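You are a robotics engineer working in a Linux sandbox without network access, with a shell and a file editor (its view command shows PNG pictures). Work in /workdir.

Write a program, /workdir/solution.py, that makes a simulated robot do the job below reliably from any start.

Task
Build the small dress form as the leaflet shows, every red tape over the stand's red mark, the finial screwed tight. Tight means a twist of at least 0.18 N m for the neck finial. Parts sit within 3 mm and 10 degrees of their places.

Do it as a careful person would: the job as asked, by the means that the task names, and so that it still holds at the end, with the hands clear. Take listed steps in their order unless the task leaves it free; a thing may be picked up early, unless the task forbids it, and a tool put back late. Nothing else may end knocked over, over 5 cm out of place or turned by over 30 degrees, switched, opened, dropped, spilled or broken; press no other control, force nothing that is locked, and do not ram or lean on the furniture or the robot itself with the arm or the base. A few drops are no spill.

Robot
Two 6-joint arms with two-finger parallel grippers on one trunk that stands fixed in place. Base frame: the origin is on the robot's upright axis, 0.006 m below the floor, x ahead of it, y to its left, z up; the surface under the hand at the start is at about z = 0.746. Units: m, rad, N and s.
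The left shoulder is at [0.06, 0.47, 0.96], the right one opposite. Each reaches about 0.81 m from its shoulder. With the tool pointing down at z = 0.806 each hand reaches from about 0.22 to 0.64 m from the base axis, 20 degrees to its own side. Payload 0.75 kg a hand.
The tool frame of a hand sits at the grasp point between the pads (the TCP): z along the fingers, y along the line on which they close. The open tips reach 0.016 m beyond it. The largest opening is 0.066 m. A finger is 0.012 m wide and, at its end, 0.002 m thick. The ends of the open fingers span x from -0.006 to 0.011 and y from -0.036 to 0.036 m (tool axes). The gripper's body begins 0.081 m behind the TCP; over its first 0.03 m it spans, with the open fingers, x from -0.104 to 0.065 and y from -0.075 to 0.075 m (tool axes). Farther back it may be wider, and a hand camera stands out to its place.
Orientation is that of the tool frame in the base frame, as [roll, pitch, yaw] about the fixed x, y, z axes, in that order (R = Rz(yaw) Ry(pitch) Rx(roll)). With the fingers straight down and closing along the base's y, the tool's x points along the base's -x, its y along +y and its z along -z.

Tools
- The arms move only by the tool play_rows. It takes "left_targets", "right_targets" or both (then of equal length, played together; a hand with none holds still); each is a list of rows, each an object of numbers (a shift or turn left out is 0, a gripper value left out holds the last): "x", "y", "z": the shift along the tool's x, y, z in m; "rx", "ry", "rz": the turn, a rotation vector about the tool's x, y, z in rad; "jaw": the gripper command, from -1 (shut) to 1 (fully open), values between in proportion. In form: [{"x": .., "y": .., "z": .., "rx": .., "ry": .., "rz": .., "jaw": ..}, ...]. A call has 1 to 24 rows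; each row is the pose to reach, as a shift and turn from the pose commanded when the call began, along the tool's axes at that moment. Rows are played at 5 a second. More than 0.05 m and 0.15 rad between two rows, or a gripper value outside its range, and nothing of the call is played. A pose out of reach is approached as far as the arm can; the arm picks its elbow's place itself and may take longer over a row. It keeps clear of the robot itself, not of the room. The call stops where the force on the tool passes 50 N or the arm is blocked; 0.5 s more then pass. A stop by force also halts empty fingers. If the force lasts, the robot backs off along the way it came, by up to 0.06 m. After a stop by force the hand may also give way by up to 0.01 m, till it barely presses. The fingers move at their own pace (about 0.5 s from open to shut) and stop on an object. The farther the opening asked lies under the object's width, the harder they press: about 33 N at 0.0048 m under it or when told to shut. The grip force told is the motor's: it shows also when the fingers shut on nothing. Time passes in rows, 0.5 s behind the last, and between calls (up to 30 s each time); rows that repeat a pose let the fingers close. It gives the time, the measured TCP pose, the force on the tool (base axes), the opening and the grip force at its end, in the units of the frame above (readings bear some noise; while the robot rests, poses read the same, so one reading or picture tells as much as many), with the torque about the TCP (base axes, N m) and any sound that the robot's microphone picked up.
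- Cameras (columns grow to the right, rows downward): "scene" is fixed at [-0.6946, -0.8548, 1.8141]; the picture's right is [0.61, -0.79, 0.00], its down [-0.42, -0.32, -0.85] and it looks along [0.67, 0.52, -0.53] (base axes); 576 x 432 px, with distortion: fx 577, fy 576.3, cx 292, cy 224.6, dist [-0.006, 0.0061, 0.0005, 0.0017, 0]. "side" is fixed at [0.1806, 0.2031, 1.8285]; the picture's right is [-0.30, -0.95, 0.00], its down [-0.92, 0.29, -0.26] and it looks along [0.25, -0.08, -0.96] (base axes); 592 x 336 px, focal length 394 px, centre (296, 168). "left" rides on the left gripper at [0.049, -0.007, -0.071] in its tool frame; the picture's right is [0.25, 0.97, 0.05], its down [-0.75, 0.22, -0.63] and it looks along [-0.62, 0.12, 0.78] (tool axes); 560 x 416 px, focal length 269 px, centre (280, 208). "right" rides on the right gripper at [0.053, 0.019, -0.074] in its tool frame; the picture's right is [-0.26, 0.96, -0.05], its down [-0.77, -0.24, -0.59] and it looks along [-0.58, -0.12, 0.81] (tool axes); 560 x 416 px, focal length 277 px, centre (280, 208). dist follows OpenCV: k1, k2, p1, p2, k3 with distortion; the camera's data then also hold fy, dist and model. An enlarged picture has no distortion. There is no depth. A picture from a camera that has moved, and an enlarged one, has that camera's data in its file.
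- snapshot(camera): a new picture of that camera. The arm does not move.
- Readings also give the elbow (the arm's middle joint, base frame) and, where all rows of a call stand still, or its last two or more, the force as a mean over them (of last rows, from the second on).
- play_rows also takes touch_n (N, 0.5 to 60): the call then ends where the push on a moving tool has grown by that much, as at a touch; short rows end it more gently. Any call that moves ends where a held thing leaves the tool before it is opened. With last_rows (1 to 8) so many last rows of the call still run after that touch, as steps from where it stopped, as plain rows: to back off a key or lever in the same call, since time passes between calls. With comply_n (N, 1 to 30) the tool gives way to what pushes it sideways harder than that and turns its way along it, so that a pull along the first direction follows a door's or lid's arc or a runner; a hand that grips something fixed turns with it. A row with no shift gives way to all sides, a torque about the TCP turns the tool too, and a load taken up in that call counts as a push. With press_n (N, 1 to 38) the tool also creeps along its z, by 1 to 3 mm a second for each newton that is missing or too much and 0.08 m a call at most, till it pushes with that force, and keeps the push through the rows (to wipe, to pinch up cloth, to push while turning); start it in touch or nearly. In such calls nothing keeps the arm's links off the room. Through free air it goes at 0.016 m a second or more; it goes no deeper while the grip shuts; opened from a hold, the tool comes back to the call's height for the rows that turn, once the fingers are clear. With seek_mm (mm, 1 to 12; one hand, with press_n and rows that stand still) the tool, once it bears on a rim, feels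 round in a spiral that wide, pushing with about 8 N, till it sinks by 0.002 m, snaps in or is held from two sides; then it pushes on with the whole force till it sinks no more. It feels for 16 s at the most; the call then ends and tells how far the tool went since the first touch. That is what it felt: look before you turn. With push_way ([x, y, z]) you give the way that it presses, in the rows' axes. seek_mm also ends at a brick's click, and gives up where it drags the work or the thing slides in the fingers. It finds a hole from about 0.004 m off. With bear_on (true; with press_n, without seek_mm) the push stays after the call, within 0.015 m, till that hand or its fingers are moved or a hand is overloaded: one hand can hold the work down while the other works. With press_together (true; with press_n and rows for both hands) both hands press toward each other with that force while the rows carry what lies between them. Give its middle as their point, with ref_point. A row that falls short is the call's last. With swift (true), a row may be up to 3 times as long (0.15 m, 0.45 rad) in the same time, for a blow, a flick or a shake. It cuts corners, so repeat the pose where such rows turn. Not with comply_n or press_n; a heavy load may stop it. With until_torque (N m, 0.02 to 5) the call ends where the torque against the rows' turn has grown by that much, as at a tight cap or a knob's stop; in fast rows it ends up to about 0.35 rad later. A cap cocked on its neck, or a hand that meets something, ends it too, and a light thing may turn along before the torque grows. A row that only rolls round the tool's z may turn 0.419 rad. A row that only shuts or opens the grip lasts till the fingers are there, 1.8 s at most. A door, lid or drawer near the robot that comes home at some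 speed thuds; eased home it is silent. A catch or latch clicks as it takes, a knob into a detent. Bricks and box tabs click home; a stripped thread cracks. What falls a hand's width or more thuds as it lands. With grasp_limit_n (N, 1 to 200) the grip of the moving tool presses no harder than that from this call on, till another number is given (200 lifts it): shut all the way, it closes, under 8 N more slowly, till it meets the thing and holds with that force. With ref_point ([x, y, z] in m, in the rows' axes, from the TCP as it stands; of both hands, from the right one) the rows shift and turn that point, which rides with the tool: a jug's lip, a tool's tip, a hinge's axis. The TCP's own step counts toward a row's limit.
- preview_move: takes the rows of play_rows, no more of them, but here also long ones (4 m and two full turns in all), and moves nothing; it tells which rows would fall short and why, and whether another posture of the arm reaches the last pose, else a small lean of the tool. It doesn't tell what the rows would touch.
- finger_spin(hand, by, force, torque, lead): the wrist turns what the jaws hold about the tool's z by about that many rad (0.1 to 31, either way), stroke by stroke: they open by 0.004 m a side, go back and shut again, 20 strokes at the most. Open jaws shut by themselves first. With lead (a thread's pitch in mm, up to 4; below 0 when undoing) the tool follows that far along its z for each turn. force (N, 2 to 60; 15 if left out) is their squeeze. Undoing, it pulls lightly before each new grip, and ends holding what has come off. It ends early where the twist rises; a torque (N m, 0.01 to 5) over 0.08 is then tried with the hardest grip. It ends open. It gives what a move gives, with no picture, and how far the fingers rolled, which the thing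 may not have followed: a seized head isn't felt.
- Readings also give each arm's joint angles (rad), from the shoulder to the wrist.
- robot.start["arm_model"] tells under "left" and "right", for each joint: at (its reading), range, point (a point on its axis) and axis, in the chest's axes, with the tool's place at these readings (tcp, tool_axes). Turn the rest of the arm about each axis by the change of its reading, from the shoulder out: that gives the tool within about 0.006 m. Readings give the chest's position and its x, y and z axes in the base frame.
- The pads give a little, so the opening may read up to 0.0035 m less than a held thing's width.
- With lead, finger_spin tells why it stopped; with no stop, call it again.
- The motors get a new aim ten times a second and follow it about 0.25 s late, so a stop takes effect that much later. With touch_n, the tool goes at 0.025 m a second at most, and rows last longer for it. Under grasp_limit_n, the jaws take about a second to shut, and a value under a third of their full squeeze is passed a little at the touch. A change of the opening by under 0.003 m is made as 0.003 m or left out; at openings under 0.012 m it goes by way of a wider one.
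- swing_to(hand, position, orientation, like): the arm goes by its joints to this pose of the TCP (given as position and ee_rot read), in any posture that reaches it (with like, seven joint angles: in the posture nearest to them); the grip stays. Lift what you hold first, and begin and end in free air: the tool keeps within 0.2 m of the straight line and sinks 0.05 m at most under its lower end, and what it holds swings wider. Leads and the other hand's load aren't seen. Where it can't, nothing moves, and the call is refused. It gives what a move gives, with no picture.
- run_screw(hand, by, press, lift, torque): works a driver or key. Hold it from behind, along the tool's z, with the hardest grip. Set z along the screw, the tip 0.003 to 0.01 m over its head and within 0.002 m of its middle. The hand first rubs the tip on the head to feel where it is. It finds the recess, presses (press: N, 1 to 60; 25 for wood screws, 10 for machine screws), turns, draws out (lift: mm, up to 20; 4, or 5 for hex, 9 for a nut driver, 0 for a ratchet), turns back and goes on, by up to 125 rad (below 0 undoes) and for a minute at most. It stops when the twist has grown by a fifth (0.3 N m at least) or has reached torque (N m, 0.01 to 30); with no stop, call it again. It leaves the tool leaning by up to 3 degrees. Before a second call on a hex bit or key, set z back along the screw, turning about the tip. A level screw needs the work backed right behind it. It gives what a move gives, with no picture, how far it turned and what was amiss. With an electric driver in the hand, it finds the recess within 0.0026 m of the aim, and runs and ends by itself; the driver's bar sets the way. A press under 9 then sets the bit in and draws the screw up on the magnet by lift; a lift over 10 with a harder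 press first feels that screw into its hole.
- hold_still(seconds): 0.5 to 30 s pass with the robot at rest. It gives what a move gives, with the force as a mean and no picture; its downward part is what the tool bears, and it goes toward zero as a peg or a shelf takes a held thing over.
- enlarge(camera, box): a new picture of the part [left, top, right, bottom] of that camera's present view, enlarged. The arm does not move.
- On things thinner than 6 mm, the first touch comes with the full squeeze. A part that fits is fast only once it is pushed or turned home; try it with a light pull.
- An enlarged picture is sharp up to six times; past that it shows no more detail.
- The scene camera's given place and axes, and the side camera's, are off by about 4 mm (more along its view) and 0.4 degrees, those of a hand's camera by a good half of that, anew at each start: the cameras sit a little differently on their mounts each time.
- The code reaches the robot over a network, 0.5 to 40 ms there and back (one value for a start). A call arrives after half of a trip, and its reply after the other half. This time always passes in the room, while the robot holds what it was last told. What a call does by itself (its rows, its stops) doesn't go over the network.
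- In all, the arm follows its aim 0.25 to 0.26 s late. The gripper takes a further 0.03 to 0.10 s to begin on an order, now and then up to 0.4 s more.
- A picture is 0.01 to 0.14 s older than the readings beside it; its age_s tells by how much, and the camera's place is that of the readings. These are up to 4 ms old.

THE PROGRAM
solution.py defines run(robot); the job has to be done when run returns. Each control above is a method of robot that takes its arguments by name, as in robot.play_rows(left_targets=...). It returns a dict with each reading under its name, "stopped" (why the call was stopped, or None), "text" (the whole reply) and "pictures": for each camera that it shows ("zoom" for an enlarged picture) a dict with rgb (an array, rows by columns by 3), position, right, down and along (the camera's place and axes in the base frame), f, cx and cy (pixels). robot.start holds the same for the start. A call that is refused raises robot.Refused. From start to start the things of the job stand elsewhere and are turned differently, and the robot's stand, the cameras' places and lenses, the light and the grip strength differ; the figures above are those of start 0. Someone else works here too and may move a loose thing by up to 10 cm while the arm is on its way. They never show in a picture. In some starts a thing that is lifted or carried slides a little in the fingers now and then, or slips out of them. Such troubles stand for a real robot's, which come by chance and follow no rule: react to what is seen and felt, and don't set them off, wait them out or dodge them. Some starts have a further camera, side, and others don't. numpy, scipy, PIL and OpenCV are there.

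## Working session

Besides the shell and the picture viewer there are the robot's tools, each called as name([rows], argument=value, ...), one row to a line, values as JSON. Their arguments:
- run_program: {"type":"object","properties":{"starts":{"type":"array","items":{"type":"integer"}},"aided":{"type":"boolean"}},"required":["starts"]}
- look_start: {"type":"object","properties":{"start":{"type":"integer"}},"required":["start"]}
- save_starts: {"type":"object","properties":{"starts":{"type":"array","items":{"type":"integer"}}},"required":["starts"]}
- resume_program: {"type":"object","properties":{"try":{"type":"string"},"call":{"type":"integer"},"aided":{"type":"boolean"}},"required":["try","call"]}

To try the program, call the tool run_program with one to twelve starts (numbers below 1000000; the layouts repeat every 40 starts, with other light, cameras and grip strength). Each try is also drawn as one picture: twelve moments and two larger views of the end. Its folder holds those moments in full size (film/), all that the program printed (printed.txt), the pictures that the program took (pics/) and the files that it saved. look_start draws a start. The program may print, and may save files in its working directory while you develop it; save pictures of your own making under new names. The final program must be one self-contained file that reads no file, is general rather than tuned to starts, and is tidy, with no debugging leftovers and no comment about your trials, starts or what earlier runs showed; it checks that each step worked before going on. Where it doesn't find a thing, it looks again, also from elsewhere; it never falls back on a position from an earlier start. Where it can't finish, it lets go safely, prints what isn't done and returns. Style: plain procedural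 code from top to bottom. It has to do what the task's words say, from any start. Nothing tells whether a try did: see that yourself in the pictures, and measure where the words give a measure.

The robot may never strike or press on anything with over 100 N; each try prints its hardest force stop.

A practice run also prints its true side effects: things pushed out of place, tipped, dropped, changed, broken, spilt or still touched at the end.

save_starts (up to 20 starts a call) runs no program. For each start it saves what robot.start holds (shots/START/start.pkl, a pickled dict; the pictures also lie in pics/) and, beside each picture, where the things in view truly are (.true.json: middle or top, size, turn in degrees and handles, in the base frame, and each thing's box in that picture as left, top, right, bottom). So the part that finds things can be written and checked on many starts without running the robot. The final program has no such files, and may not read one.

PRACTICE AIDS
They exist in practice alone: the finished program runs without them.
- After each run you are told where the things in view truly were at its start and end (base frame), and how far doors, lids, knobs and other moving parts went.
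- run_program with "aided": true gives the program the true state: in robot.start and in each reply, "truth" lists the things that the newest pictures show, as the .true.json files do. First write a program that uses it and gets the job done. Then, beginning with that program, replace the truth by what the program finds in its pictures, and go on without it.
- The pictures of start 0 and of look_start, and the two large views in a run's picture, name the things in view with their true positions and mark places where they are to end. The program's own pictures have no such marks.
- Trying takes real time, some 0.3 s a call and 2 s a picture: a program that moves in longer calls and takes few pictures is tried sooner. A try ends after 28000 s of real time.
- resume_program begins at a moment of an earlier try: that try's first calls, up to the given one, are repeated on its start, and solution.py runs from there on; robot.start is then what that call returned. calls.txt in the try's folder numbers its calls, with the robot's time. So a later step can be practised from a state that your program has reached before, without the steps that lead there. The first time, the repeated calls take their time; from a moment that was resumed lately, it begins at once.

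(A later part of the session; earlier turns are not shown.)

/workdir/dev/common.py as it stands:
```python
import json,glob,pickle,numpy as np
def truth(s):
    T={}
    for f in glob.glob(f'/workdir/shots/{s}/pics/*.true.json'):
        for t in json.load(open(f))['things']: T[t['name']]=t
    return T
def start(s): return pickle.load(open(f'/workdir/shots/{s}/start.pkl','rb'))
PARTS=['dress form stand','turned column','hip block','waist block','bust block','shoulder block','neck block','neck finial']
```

run_program(starts=[8,9,3], aided=true)

```text
start 8: the program ran to its end; ended at 0 s after 10 calls; force stops 0; side effects: none; picture: runs/003_start8/film.png
truly, at the start (base frame, m): dress form stand middle [0.37, -0.012, 0.868], turned -89.0 degrees; turned column middle [0.272, -0.266, 0.766], turned 148.0 degrees; hip block middle [0.513, 0.044, 0.766], turned 159.0 degrees; waist block middle [0.454, -0.221, 0.764], turned 152.0 degrees; bust block middle [0.464, 0.337, 0.762], turned -46.0 degrees; shoulder block middle [0.616, -0.106, 0.76], turned 158.0 degrees; neck block middle [0.308, 0.115, 0.753], turned 117.0 degrees; neck finial middle [0.323, -0.15, 0.757], turned 93.0 degrees; dress form leaflet middle [0.749, 0.241, 0.882], turned -98.0 degrees
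truly, at the end (base frame, m): dress form stand middle [0.37, -0.012, 0.868], turned -89.0 degrees; turned column middle [0.272, -0.266, 0.766], turned 148.0 degrees; hip block middle [0.513, 0.044, 0.766], turned 159.0 degrees; waist block middle [0.454, -0.221, 0.764], turned 152.0 degrees; bust block middle [0.464, 0.337, 0.762], turned -46.0 degrees; shoulder block middle [0.616, -0.106, 0.76], turned 158.0 degrees; neck block middle [0.308, 0.115, 0.753], turned 117.0 degrees; neck finial middle [0.323, -0.15, 0.757], turned 93.0 degrees; dress form leaflet middle [0.749, 0.241, 0.882], turned -98.0 degrees
 it has an f, cx and cy of its own {'position': array([0.0576, 0.9856, 1.7604]), 'right': array([-0.9136, -0.4066,  0.    ]), 'down': array([-0.2786,  0.626 , -0.7284]), 'along': array([ 0.2961, -0.6654, -0.6852]), 'f': 3514.7, 'cx': -405.9, 'cy': 487.5, 'age_s': 0.087, 'rgb': (435, 576, 3)}
hip block 5.99 times; it has an f, cx and cy of its own {'position': array([0.0576, 0.9856, 1.7604]), 'right': array([-0.9136, -0.4066,  0.    ]), 'down': array([-0.2786,  0.626 , -0.7284]), 'along': array([ 0.2961, -0.6654, -0.6852]), 'f': 3527.1, 'cx': 372.5, 'cy': 200.1, 'age_s': 0.04, 'rgb': (435, 576, 3)}
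waist block 5.99 times; it has an f, cx and cy of its own {'position': array([0.0576, 0.9856, 1.7604]), 'right': array([-0.9136, -0.4066,  0.    ]), 'down': array([-0.2786,  0.626 , -0.7284]), 'along': array([ 0.2961, -0.6654, -0.6852]), 'f': 3524.0, 'cx': 6.5, 'cy': 529.7, 'age_s': 0.06, 'rgb': (435, 576, 3)}
bust block 5.98 times; it has an f, cx and cy of its own {'position': array([0.0576, 0.9856, 1.7604]), 'right': array([-0.9136, -0.4066,  0.    ]), 'down': array([-0.2786,  0.626 , -0.7284]), 'along': array([ 0.2961, -0.6654, -0.6852]), 'f': 3520.9, 'cx': 600.3, 'cy': -374.5, 'age_s': 0.07, 'rgb': (435, 576, 3)}
shoulder block 5.99 times; it has an f, cx and cy of its own {'position': array([0.0576, 0.9856, 1.7604]), 'right': array([-0.9136, -0.4066,  0.    ]), 'down': array([-0.2786,  0.626 , -0.7284]), 'along': array([ 0.2961, -0.6654, -0.6852]), 'f': 3527.1, 'cx': 438.8, 'cy': 470.1, 'age_s': 0.09, 'rgb': (435, 576, 3)}
neck block 5.99 times; it has an f, cx and cy of its own {'position': array([0.0576, 0.9856, 1.7604]), 'right': array([-0.9136, -0.4066,  0.    ]), 'down': array([-0.2786,  0.626 , -0.7284]), 'along': array([ 0.2961, -0.6654, -0.6852]), 'f': 3524.0, 'cx': -35.2, 'cy': -93.4, 'age_s': 0.044, 'rgb': (435, 576, 3)}
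neck finial 5.98 times; it has an f, cx and cy of its own {'position': array([0.0576, 0.9856, 1.7604]), 'right': array([-0.9136, -0.4066,  0.    ]), 'down': array([-0.2786,  0.626 , -0.7284]), 'along': array([ 0.2961, -0.6654, -0.6852]), 'f': 3520.9, 'cx': -214.8, 'cy': 344.0, 'age_s': 0.074, 'rgb': (435, 576, 3)}
dress form leaflet 2.17 times; it has an f, cx and cy of its own {'position': array([0.0576, 0.9856, 1.7604]), 'right': array([-0.9136, -0.4066,  0.    ]), 'down': array([-0.2786,  0.626 , -0.7284]), 'along': array([ 0.2961, -0.6654, -0.6852]), 'f': 1279.3, 'cx': 615.1, 'cy': 236.5, 'age_s': 0.094, 'rgb': (435, 576, 3)}

start 9: the program ran to its end; ended at 0 s after 9 calls; force stops 0; side effects: none; picture: runs/003_start9/film.png
truly, at the start (base frame, m): dress form stand middle [0.517, 0.113, 0.861], turned 95.0 degrees; turned column middle [0.733, 0.185, 0.754], turned -1.0 degrees; hip block middle [0.301, -0.148, 0.754], turned 78.0 degrees; waist block middle [0.512, -0.083, 0.752], turned -6.0 degrees; bust block middle [0.548, 0.31, 0.75], turned -109.0 degrees; shoulder block middle [0.639, -0.142, 0.748], turned -12.0 degrees; neck block middle [0.622, -0.223, 0.74], turned -6.0 degrees; neck finial middle [0.399, -0.015, 0.745], turned -36.0 degrees; grey thread cone middle [0.698, 0.301, 0.792], turned -49.0 degrees
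truly, at the end (base frame, m): dress form stand middle [0.517, 0.113, 0.861], turned 95.0 degrees; turned column middle [0.733, 0.185, 0.754], turned -1.0 degrees; hip block middle [0.301, -0.148, 0.754], turned 78.0 degrees; waist block middle [0.512, -0.083, 0.752], turned -6.0 degrees; bust block middle [0.548, 0.31, 0.75], turned -109.0 degrees; shoulder block middle [0.639, -0.142, 0.748], turned -12.0 degrees; neck block middle [0.622, -0.223, 0.74], turned -6.0 degrees; neck finial middle [0.399, -0.015, 0.745], turned -36.0 degrees; grey thread cone middle [0.698, 0.301, 0.792], turned -49.0 degrees
; it has an f, cx and cy of its own {'position': array([0.8107, 0.8001, 1.3697]), 'right': array([-0.9151,  0.4033,  0.    ]), 'down': array([ 0.2283,  0.518 , -0.8243]), 'along': array([-0.3324, -0.7543, -0.5661]), 'f': 3112.9, 'cx': 319.9, 'cy': -65.5, 'age_s': 0.095, 'rgb': (435, 576, 3)}
turned column 5.91 times; it has an f, cx and cy of its own {'position': array([0.8107, 0.8001, 1.3697]), 'right': array([-0.9151,  0.4033,  0.    ]), 'down': array([ 0.2283,  0.518 , -0.8243]), 'along': array([-0.3324, -0.7543, -0.5661]), 'f': 3073.7, 'cx': 944.7, 'cy': -409.0, 'age_s': 0.102, 'rgb': (435, 576, 3)}
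hip block 5.99 times; it has an f, cx and cy of its own {'position': array([0.8107, 0.8001, 1.3697]), 'right': array([-0.9151,  0.4033,  0.    ]), 'down': array([ 0.2283,  0.518 , -0.8243]), 'along': array([-0.3324, -0.7543, -0.5661]), 'f': 3112.9, 'cx': 79.7, 'cy': 473.7, 'age_s': 0.099, 'rgb': (435, 576, 3)}
waist block 5.99 times; it has an f, cx and cy of its own {'position': array([0.8107, 0.8001, 1.3697]), 'right': array([-0.9151,  0.4033,  0.    ]), 'down': array([ 0.2283,  0.518 , -0.8243]), 'along': array([-0.3324, -0.7543, -0.5661]), 'f': 3115.7, 'cx': 523.9, 'cy': 264.2, 'age_s': 0.106, 'rgb': (435, 576, 3)}
bust block 5.95 times; it has an f, cx and cy of its own {'position': array([0.8107, 0.8001, 1.3697]), 'right': array([-0.9151,  0.4033,  0.    ]), 'down': array([ 0.2283,  0.518 , -0.8243]), 'along': array([-0.3324, -0.7543, -0.5661]), 'f': 3095.9, 'cx': 127.7, 'cy': -537.7, 'age_s': 0.103, 'rgb': (435, 576, 3)}
shoulder block 5.95 times; it has an f, cx and cy of its own {'position': array([0.8107, 0.8001, 1.3697]), 'right': array([-0.9151,  0.4033,  0.    ]), 'down': array([ 0.2283,  0.518 , -0.8243]), 'along': array([-0.3324, -0.7543, -0.5661]), 'f': 3095.9, 'cx': 911.3, 'cy': 263.7, 'age_s': 0.096, 'rgb': (435, 576, 3)}
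neck block 5.95 times; it has an f, cx and cy of its own {'position': array([0.8107, 0.8001, 1.3697]), 'right': array([-0.9151,  0.4033,  0.    ]), 'down': array([ 0.2283,  0.518 , -0.8243]), 'along': array([-0.3324, -0.7543, -0.5661]), 'f': 3095.9, 'cx': 917.1, 'cy': 359.2, 'age_s': 0.093, 'rgb': (435, 576, 3)}
neck finial 5.99 times; it has an f, cx and cy of its own {'position': array([0.8107, 0.8001, 1.3697]), 'right': array([-0.9151,  0.4033,  0.    ]), 'down': array([ 0.2283,  0.518 , -0.8243]), 'along': array([-0.3324, -0.7543, -0.5661]), 'f': 3115.7, 'cx': 157.4, 'cy': 222.2, 'age_s': 0.076, 'rgb': (435, 576, 3)}

start 3: the program ran to its end; ended at 0 s after 10 calls; force stops 0; side effects: none; picture: runs/003_start3/film.png
truly, at the start (base frame, m): dress form stand middle [0.278, 0.078, 0.86], turned 74.0 degrees; turned column middle [0.309, 0.298, 0.755], turned 16.0 degrees; hip block middle [0.24, 0.326, 0.755], turned 41.0 degrees; waist block middle [0.321, 0.445, 0.753], turned 75.0 degrees; bust block middle [0.271, -0.266, 0.751], turned 158.0 degrees; shoulder block middle [0.52, -0.03, 0.748], turned -147.0 degrees; neck block middle [0.377, 0.016, 0.741], turned 131.0 degrees; neck finial middle [0.35, 0.252, 0.746], turned -107.0 degrees; dress form leaflet middle [0.553, 0.361, 0.858], turned -83.0 degrees
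truly, at the end (base frame, m): dress form stand middle [0.278, 0.078, 0.86], turned 74.0 degrees; turned column middle [0.309, 0.298, 0.755], turned 16.0 degrees; hip block middle [0.24, 0.326, 0.755], turned 41.0 degrees; waist block middle [0.321, 0.445, 0.753], turned 75.0 degrees; bust block middle [0.271, -0.266, 0.751], turned 158.0 degrees; shoulder block middle [0.52, -0.03, 0.748], turned -147.0 degrees; neck block middle [0.377, 0.016, 0.741], turned 131.0 degrees; neck finial middle [0.35, 0.252, 0.746], turned -107.0 degrees; dress form leaflet middle [0.553, 0.361, 0.858], turned -83.0 degrees
ts own {'position': array([-0.1907, -0.5417,  1.4135]), 'right': array([ 0.8307, -0.5568,  0.    ]), 'down': array([-0.3371, -0.5029, -0.7959]), 'along': array([ 0.4432,  0.6611, -0.6054]), 'f': 3527.1, 'cx': 449.5, 'cy': 422.7, 'age_s': 0.125, 'rgb': (435, 576, 3)}
hip block 5.98 times; it has an f, cx and cy of its own {'position': array([-0.1907, -0.5417,  1.4135]), 'right': array([ 0.8307, -0.5568,  0.    ]), 'down': array([-0.3371, -0.5029, -0.7959]), 'along': array([ 0.4432,  0.6611, -0.6054]), 'f': 3520.9, 'cx': 671.0, 'cy': 392.5, 'age_s': 0.109, 'rgb': (435, 576, 3)}
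waist block 5.98 times; it has an f, cx and cy of its own {'position': array([-0.1907, -0.5417,  1.4135]), 'right': array([ 0.8307, -0.5568,  0.    ]), 'down': array([-0.3371, -0.5029, -0.7959]), 'along': array([ 0.4432,  0.6611, -0.6054]), 'f': 3517.8, 'cx': 634.9, 'cy': 613.8, 'age_s': 0.116, 'rgb': (435, 576, 3)}
bust block 5.85 times; it has an f, cx and cy of its own {'position': array([-0.1907, -0.5417,  1.4135]), 'right': array([ 0.8307, -0.5568,  0.    ]), 'down': array([-0.3371, -0.5029, -0.7959]), 'along': array([ 0.4432,  0.6611, -0.6054]), 'f': 3444.8, 'cx': -725.0, 'cy': -796.6, 'age_s': 0.112, 'rgb': (435, 576, 3)}
shoulder block 5.91 times; it has an f, cx and cy of its own {'position': array([-0.1907, -0.5417,  1.4135]), 'right': array([ 0.8307, -0.5568,  0.    ]), 'down': array([-0.3371, -0.5029, -0.7959]), 'along': array([ 0.4432,  0.6611, -0.6054]), 'f': 3477.9, 'cx': -723.4, 'cy': 110.7, 'age_s': 0.129, 'rgb': (435, 576, 3)}
neck block 5.97 times; it has an f, cx and cy of its own {'position': array([-0.1907, -0.5417,  1.4135]), 'right': array([ 0.8307, -0.5568,  0.    ]), 'down': array([-0.3371, -0.5029, -0.7959]), 'along': array([ 0.4432,  0.6611, -0.6054]), 'f': 3511.6, 'cx': -263.5, 'cy': 2.9, 'age_s': 0.113, 'rgb': (435, 576, 3)}
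neck finial 6.00 times; it has an f, cx and cy of its own {'position': array([-0.1907, -0.5417,  1.4135]), 'right': array([ 0.8307, -0.5568,  0.    ]), 'down': array([-0.3371, -0.5029, -0.7959]), 'along': array([ 0.4432,  0.6611, -0.6054]), 'f': 3530.2, 'cx': 269.3, 'cy': 374.6, 'age_s': 0.13, 'rgb': (435, 576, 3)}
dress form leaflet 2.10 times; it has an f, cx and cy of its own {'position': array([-0.1907, -0.5417,  1.4135]), 'right': array([ 0.8307, -0.5568,  0.    ]), 'down': array([-0.3371, -0.5029, -0.7959]), 'along': array([ 0.4432,  0.6611, -0.6054]), 'f': 1236.2, 'cx': 173.9, 'cy': 477.4, 'age_s': 0.103, 'rgb': (435, 576, 3)}
```

```bash
cd /workdir; ls runs/003_start8 runs/003_start8/*; head -c 1500 runs/003_start8/printed.txt; cat runs/003_start8/calls.txt
cat > dev/mont.py <<'E'
import sys,cv2,numpy as np,glob
def mont(files,cols,out,w=None,label=True):
    ims=[cv2.imread(f) if isinstance(f,str) else f for f in files]
    h0,w0=ims[0].shape[:2]
    w=w or w0; h=int(h0*w/w0)
    ims=[cv2.resize(i,(w,h),interpolation=cv2.INTER_AREA if i.shape[1]>w else cv2.INTER_CUBIC) for i in ims]
    if label:
        for i,f in zip(ims,files):
            if isinstance(f,str): cv2.putText(i,f.split('/')[-1][:-4],(3,14),0,0.5,(0,255,255),1)
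    while len(ims)%cols: ims.append(np.zeros_like(ims[0]))
    cv2.imwrite(out,np.vstack([np.hstack(ims[i:i+cols]) for i in range(0,len(ims),cols)]))
if __name__=='__main__':
    mont(sys.argv[3:],int(sys.argv[1]),'/workdir/dev/m.png',int(sys.argv[2]))
E
python3 dev/mont.py 3 576 runs/003_start9/pics/*zoom.png
```

```text
runs/003_start8/calls.txt
runs/003_start8/film.png
runs/003_start8/printed.txt
runs/003_start8/solution.py

runs/003_start8:
calls.txt
film
film.png
pics
printed.txt
solution.py

runs/003_start8/film:
00_0s.png
01_0s.png
02_0s.png
03_0s.png
04_0s.png
05_0s.png
06_0s.png
07_0s.png
08_0s.png
09_0s.png
10_0s.png
11_0s.png

runs/003_start8/pics:
000_left.json
000_left.png
000_right.json
000_right.png
000_scene.json
000_scene.png
000_side.json
000_side.png
001_zoom.json
001_zoom.png
002_zoom.json
002_zoom.png
003_zoom.json
003_zoom.png
004_zoom.json
004_zoom.png
005_zoom.json
005_zoom.png
006_zoom.json
006_zoom.png
007_zoom.json
007_zoom.png
008_zoom.json
008_zoom.png
009_zoom.json
009_zoom.png
010_zoom.json
010_zoom.png
['stopped', 'text', 'time_s', 'left_position', 'left_ee_rot', 'left_ft_force', 'left_torque', 'left_opening', 'left_grasp_force', 'left_joint angles', 'left_elbow', 'right_position', 'right_ee_rot', 'right_ft_force', 'right_torque', 'right_opening', 'right_grasp_force', 'right_joint angles', 'right_elbow', 'chest position', 'chest axes', 'truth', 'pictures', 'arm_model']
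['Refused', 'start']
[{'name': 'dress form stand', 'centre': [0.37, -0.012, 0.868], 'size': [0.12, 0.12, 0.249], 'yaw': -89.0, 'tilt': 0, 'foot_top_z': [0.743, 0.993]}, {'name': 'turned column', 'centre': [0.272, -0.266, 0.766], 'size': [0.032, 0.032, 0.045], 'yaw': 148.0, 'tilt': 0, 'foot_top_z': [0.743, 0.788]}, {'name': 'hip block', 'centre': [0.513, 0.044, 0.766], 'size': [0.082, 0.053, 0.045], 'yaw': 159.0, 'tilt': 0, 'foot_top_z': [0.743, 0.788]}, {'name': 'waist block', 'centre': [0.454, -0.221, 0.764], 'size': [0.072, 0.048, 0.041], 'yaw': 152.0, 'tilt': 0, 'foot_top_z': [0.743, 0.784]}, {'name': 'bust block', 'centre': [0.464, 0.337, 0.762], 'size': [0.074, 0.052, 0.038], 'yaw': -46.0, 'tilt': 0, 'foot_top_z': [0.743, 0.781]}, {'name': 'shoulder block', 'centre': [0.616, -0.106, 0.76], 'size': [0.08, 0.047, 0.033], 'yaw': 158.0, 'tilt': 0, 'foot_top_z': [0.743, 0.776]}, {'name': 'neck block', 'centre': [0.308, 0.115, 0.753], 'size': [0.03, 0.027, 0.019], 'yaw': 117.0, 'tilt': 0, 'foot_top_z': [0.743, 0.762]}, {'name': 'neck finial', 'centre': [0.323, -0.15, 0.757], 'size': [0.025, 0.025, 0.028], 'yaw1 0.1 s enlarge
2 0.1 s enlarge
3 0.1 s enlarge
4 0.1 s enlarge
5 0.1 s enlarge
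6 0.1 s enlarge
7 0.2 s enlarge
8 0.2 s enlarge
9 0.2 s enlarge
10 0.2 s enlarge
```

View /workdir/dev/m.png

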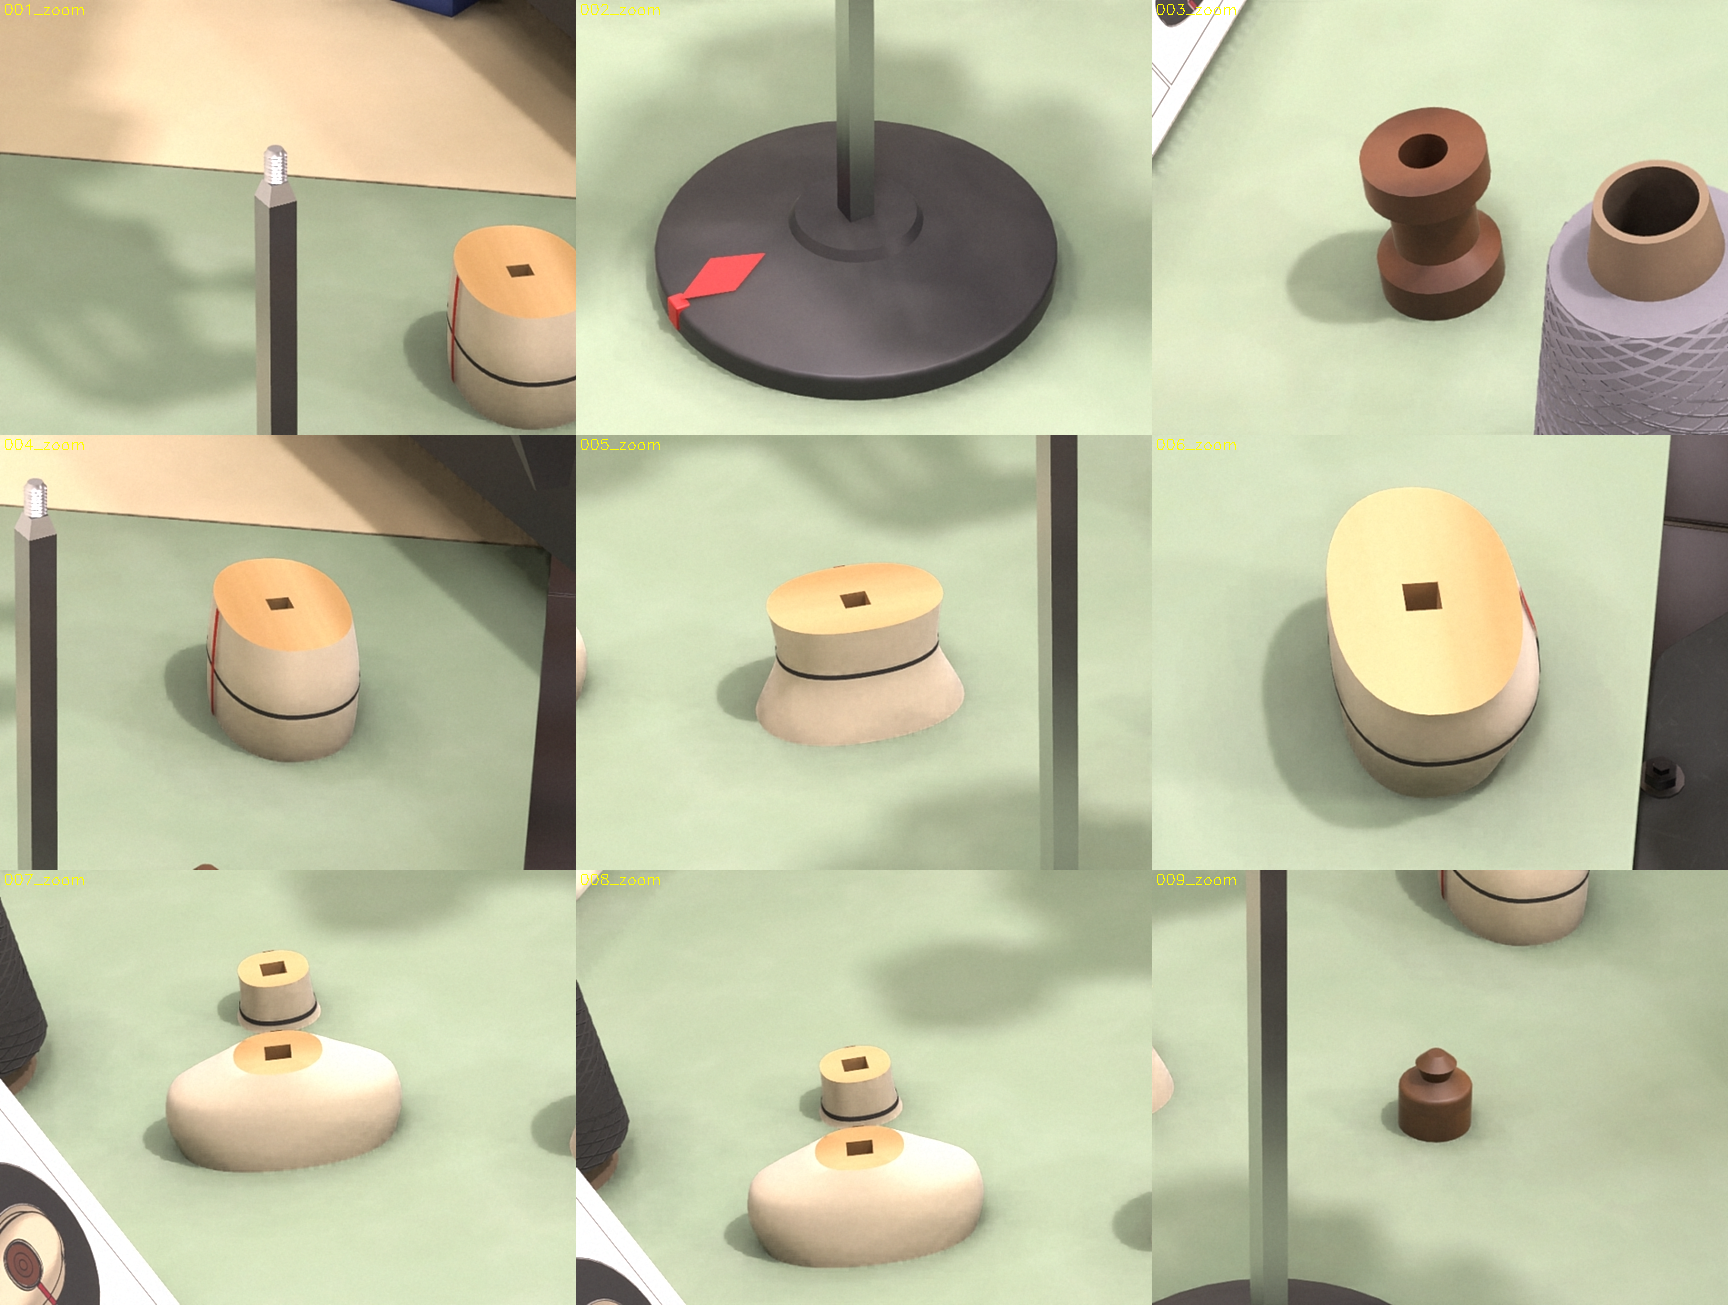

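```bash
cd /workdir; python3 dev/mont.py 1 1400 runs/003_start8/pics/010_zoom.png
```

```text
(no output)
```

View /workdir/dev/m.png

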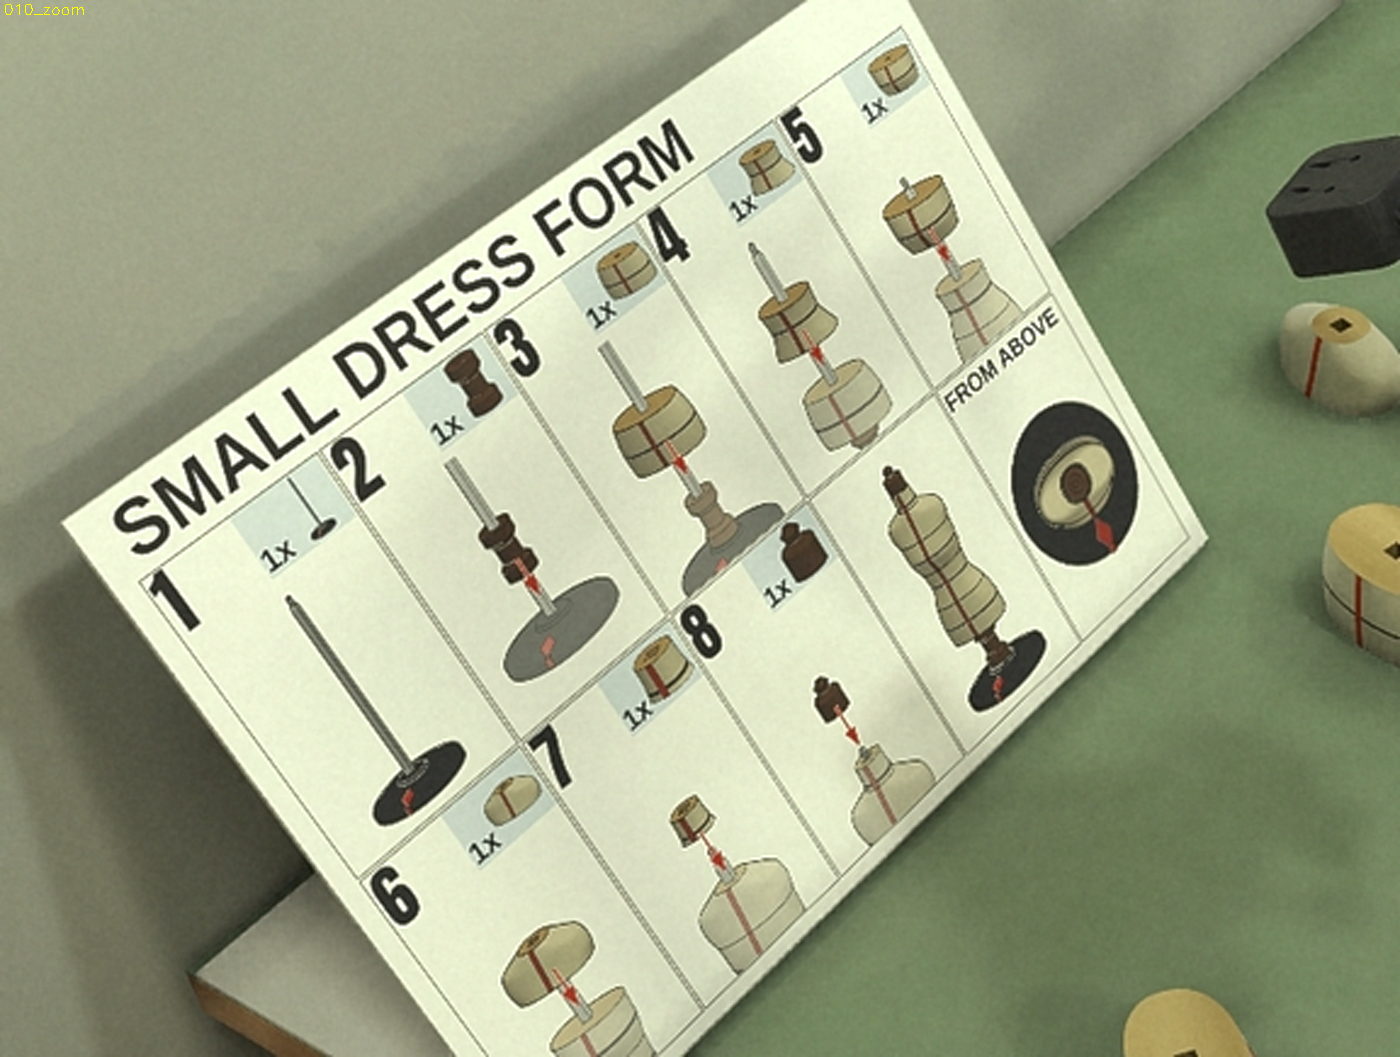

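View /workdir/runs/003_start8/film.png

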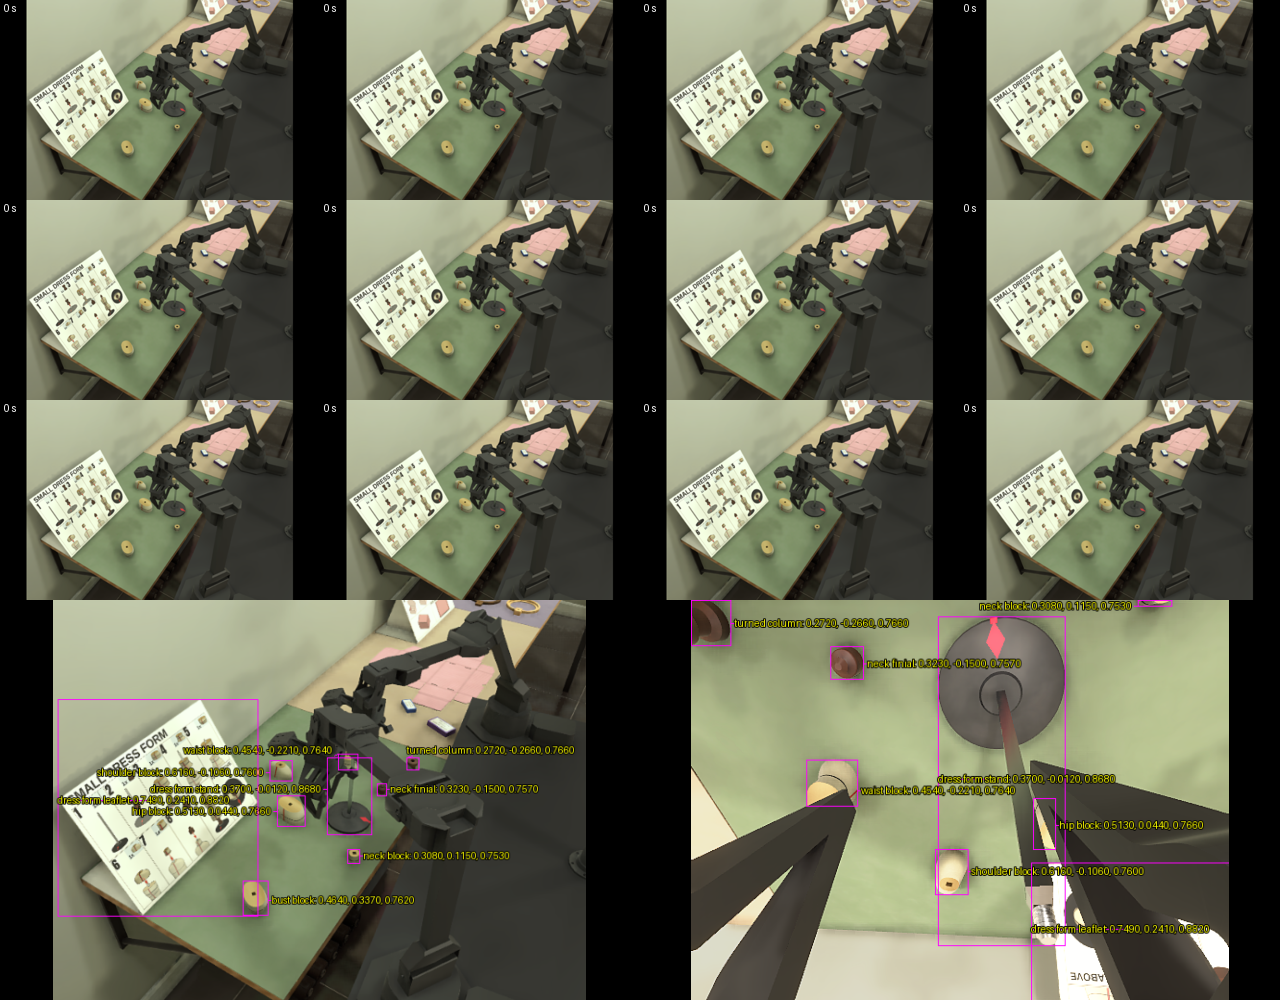

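```bash
cd /workdir/dev; python3 -c "
from common import *
import cv2
SH=np.array([[0.06,0.47],[0.06,-0.47]])
for s in range(40):
    T=truth(s); st=start(s); out=[]
    for n in PARTS:
        c=np.array(T[n]['centre'][:2]); d=np.linalg.norm(c-SH,axis=1); i=d.argmin()
        rad=np.degrees(np.arctan2(*(c-SH[i])[::-1])); rel=(T[n]['yaw']-rad+90)%180-90
        if d[i]>0.585: out.append('%s %.2f/%.2f %d'%(n.split()[-1 if 'block' not in n else 0],d[i],d[1-i],rel))
    S=T['dress form stand']; tip=np.array(S['centre'][:2]+[S['foot_top_z'][1]])
    dd=[np.array(st[h+'_position'])-tip for h in ('left','right')]
    k=int(np.argmin([np.linalg.norm(x[:2]) for x in dd]))
    print(s,out,np.round(dd[k],2))
ims=[]
for s in range(40):
    T=truth(s); st=start(s)
    im=np.full((200,260,3),255,np.uint8); P=lambda x,y:(int(130-y*200),int(200-x*200))
    for n,t in T.items():
        if 'mailer' in n: continue
        a=np.radians(t['yaw']); R=np.array([[np.cos(a),-np.sin(a)],[np.sin(a),np.cos(a)]])
        if n in PARTS or 'cone' in n or 'cup' in n: q=np.array([[np.cos(b),np.sin(b)] for b in np.linspace(0,6.28,20)])
        else: q=np.array([[1,1],[1,-1],[-1,-1],[-1,1]])
        q=(q*np.array(t['size'][:2])/2)@R.T+t['centre'][:2]
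        cv2.polylines(im,[np.array([P(*x) for x in q])],True,(0,0,0) if n not in PARTS else (0,0,255) if 'stand' in n else (200,100,0),1,cv2.LINE_AA)
    for sh in SH: cv2.circle(im,P(*sh),int(0.59*200),(180,220,180),1)
    cv2.putText(im,str(s),(2,12),0,0.4,(0,0,0)); cv2.rectangle(im,(0,0),(259,199),(0,0,0)); ims.append(im)
from mont import mont
mont(ims,7,'m.png')
for s in range(0,40,3):
    st=start(s)
    from scipy.spatial.transform import Rotation as Ro
    o=[]
    for h in ('left','right'):
        R=Ro.from_euler('xyz',st[h+'_ee_rot']).as_matrix(); p=st['pictures'][h]
        o+=[np.round(R.T@(p['position']-st[h+'_position']),3),np.round(R.T@p['along'],2),np.round(R.T@p['right'],2),p['f']]
    print(*o)
"
```

```text
0 ['stand 0.65/0.68 31', 'shoulder 0.62/0.75 -26'] [-0.13  0.12 -0.04]
1 ['column 0.61/0.68 -45', 'hip 0.62/0.88 -65', 'finial 0.69/0.74 -37'] [-0.03  0.15 -0.05]
2 ['column 0.59/0.61 -22'] [-0.15  0.06  0.  ]
3 ['shoulder 0.64/0.68 -10'] [ 0.01 -0.14  0.07]
4 ['shoulder 0.64/0.73 40'] [-0.14  0.06  0.05]
5 ['stand 0.59/0.60 54', 'neck 0.59/0.73 53'] [-0.11  0.15  0.06]
6 [] [ 0.04  0.11 -0.01]
7 ['stand 0.64/0.67 41'] [-0.18 -0.14  0.01]
8 ['hip 0.62/0.69 22', 'shoulder 0.66/0.80 -55'] [-0.02 -0.03 -0.03]
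9 ['column 0.73/0.94 21', 'waist 0.60/0.71 -46', 'shoulder 0.67/0.84 -41', 'neck 0.61/0.89 -29'] [-0.14  0.06 -0.  ]
10 ['hip 0.64/0.82 22', 'bust 0.63/0.69 -22'] [-0.02 -0.01  0.1 ]
11 [] [-0.12 -0.    0.08]
12 ['neck 0.59/0.80 -21', 'finial 0.59/0.69 26'] [-0.04 -0.13  0.  ]
13 [] [0.07 0.12 0.1 ]
14 ['hip 0.59/0.67 -53'] [-0.02  0.13  0.03]
15 ['column 0.61/0.71 -78'] [-0.22 -0.14  0.06]
16 ['bust 0.59/0.90 22', 'shoulder 0.62/0.78 -72', 'finial 0.61/0.81 76'] [-0.11 -0.09 -0.03]
17 [] [-0.03  0.02 -0.05]
18 ['column 0.59/0.62 20'] [-0.04  0.19  0.06]
19 ['column 0.62/0.69 -77', 'shoulder 0.68/0.79 57'] [-0.05  0.04  0.01]
20 ['stand 0.61/0.63 87', 'column 0.68/0.79 -35'] [-0.12 -0.08  0.03]
21 ['stand 0.60/0.68 -47', 'neck 0.63/0.79 -52'] [-0.22  0.05  0.06]
22 ['stand 0.63/0.67 -52', 'neck 0.64/0.82 -89'] [-0.19 -0.13  0.11]
23 ['stand 0.65/0.67 10', 'shoulder 0.60/0.80 -74'] [-0.24 -0.08  0.07]
24 ['hip 0.64/0.64 -30'] [-0.05 -0.05  0.09]
25 ['neck 0.65/0.74 -1'] [-0.07 -0.01  0.03]
26 ['bust 0.67/0.69 35', 'neck 0.61/0.65 -4', 'finial 0.62/0.72 53'] [ 0.06  0.13 -0.01]
27 ['stand 0.62/0.66 64', 'neck 0.60/0.81 13'] [-0.15  0.07  0.  ]
28 ['bust 0.66/0.72 -67'] [-0.14  0.07  0.1 ]
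29 [] [-0.06  0.11  0.01]
30 ['stand 0.63/0.66 -47'] [-0.17 -0.14  0.02]
31 ['bust 0.61/0.68 -48', 'shoulder 0.60/0.67 -56'] [-0.02  0.14  0.06]
32 ['stand 0.62/0.65 -86'] [-0.15  0.1   0.01]
33 ['waist 0.62/0.67 -61'] [-0.08 -0.17 -0.04]
34 ['column 0.62/0.79 37', 'bust 0.59/0.66 -45', 'finial 0.64/0.74 28'] [-0.17 -0.03  0.03]
35 ['shoulder 0.65/0.73 3'] [-0.07  0.12  0.05]
36 ['column 0.61/0.66 -60', 'bust 0.61/0.68 69', 'shoulder 0.60/0.77 39'] [-0.08 -0.15  0.01]
37 ['stand 0.69/0.69 85'] [-0.23 -0.13  0.03]
38 ['hip 0.63/0.70 -6', 'neck 0.62/0.74 37'] [-0.06  0.06  0.02]
39 ['stand 0.60/0.67 -36'] [-0.15  0.15  0.02]
[ 0.048 -0.006 -0.069] [-0.62  0.12  0.78] [0.25 0.97 0.05] 269.3 [ 0.055  0.018 -0.076] [-0.58 -0.12  0.81] [-0.26  0.96 -0.05] 277.3
[ 0.049 -0.013 -0.067] [-0.56  0.14  0.82] [0.31 0.95 0.05] 285.5 [ 0.051  0.006 -0.071] [-0.57 -0.11  0.82] [-0.3   0.95 -0.08] 274.7
[ 0.056 -0.013 -0.072] [-0.54  0.21  0.81] [ 0.31  0.95 -0.03] 304.5 [ 0.054  0.015 -0.074] [-0.59 -0.16  0.79] [-0.21  0.98  0.03] 318.2
[ 0.046 -0.007 -0.068] [-0.57  0.13  0.81] [ 0.17  0.98 -0.04] 264.0 [ 0.054  0.013 -0.076] [-0.55 -0.16  0.82] [-0.28  0.96 -0.01] 302.2
[ 0.052 -0.014 -0.07 ] [-0.65  0.11  0.75] [0.26 0.96 0.09] 268.6 [ 0.052  0.007 -0.072] [-0.55 -0.09  0.83] [-0.2   0.98 -0.02] 324.1
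[ 0.048 -0.009 -0.069] [-0.59  0.1   0.8 ] [0.24 0.97 0.05] 265.3 [ 0.054  0.014 -0.072] [-0.55 -0.1   0.83] [-0.28  0.96 -0.07] 264.0
[ 0.048 -0.008 -0.073] [-0.62  0.19  0.76] [ 0.26  0.97 -0.03] 293.2 [ 0.05   0.008 -0.073] [-0.59 -0.18  0.79] [-0.29  0.96 -0.  ] 289.9
[ 0.043 -0.014 -0.067] [-0.55  0.21  0.81] [ 0.34  0.94 -0.01] 306.2 [ 0.054  0.008 -0.073] [-0.51 -0.14  0.85] [-0.27  0.96  0.  ] 266.5
[ 0.05  -0.006 -0.071] [-0.58  0.2   0.79] [ 0.21  0.97 -0.09] 318.4 [ 0.053  0.015 -0.074] [-0.58 -0.12  0.81] [-0.24  0.97 -0.03] 311.9
[ 0.048 -0.014 -0.071] [-0.63  0.19  0.75] [ 0.24  0.97 -0.05] 310.6 [ 0.053  0.013 -0.075] [-0.56 -0.16  0.82] [-0.28  0.96 -0.  ] 308.1
[ 0.045 -0.014 -0.068] [-0.6   0.11  0.79] [0.24 0.97 0.04] 330.7 [ 0.048  0.006 -0.072] [-0.55 -0.17  0.82] [-0.29  0.96  0.01] 328.7
[ 0.048 -0.011 -0.072] [-0.53  0.17  0.83] [0.35 0.94 0.03] 318.0 [ 0.047  0.016 -0.071] [-0.61 -0.19  0.77] [-0.34  0.94 -0.05] 271.3
[ 0.048 -0.009 -0.072] [-0.51  0.16  0.85] [ 0.19  0.98 -0.07] 319.5 [ 0.056  0.008 -0.075] [-0.53 -0.09  0.84] [-0.2   0.98 -0.02] 271.3
[ 0.051 -0.015 -0.072] [-0.64  0.13  0.76] [ 0.19  0.98 -0.  ] 322.4 [ 0.054  0.016 -0.074] [-0.65 -0.11  0.76] [-0.28  0.95 -0.11] 306.6
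```

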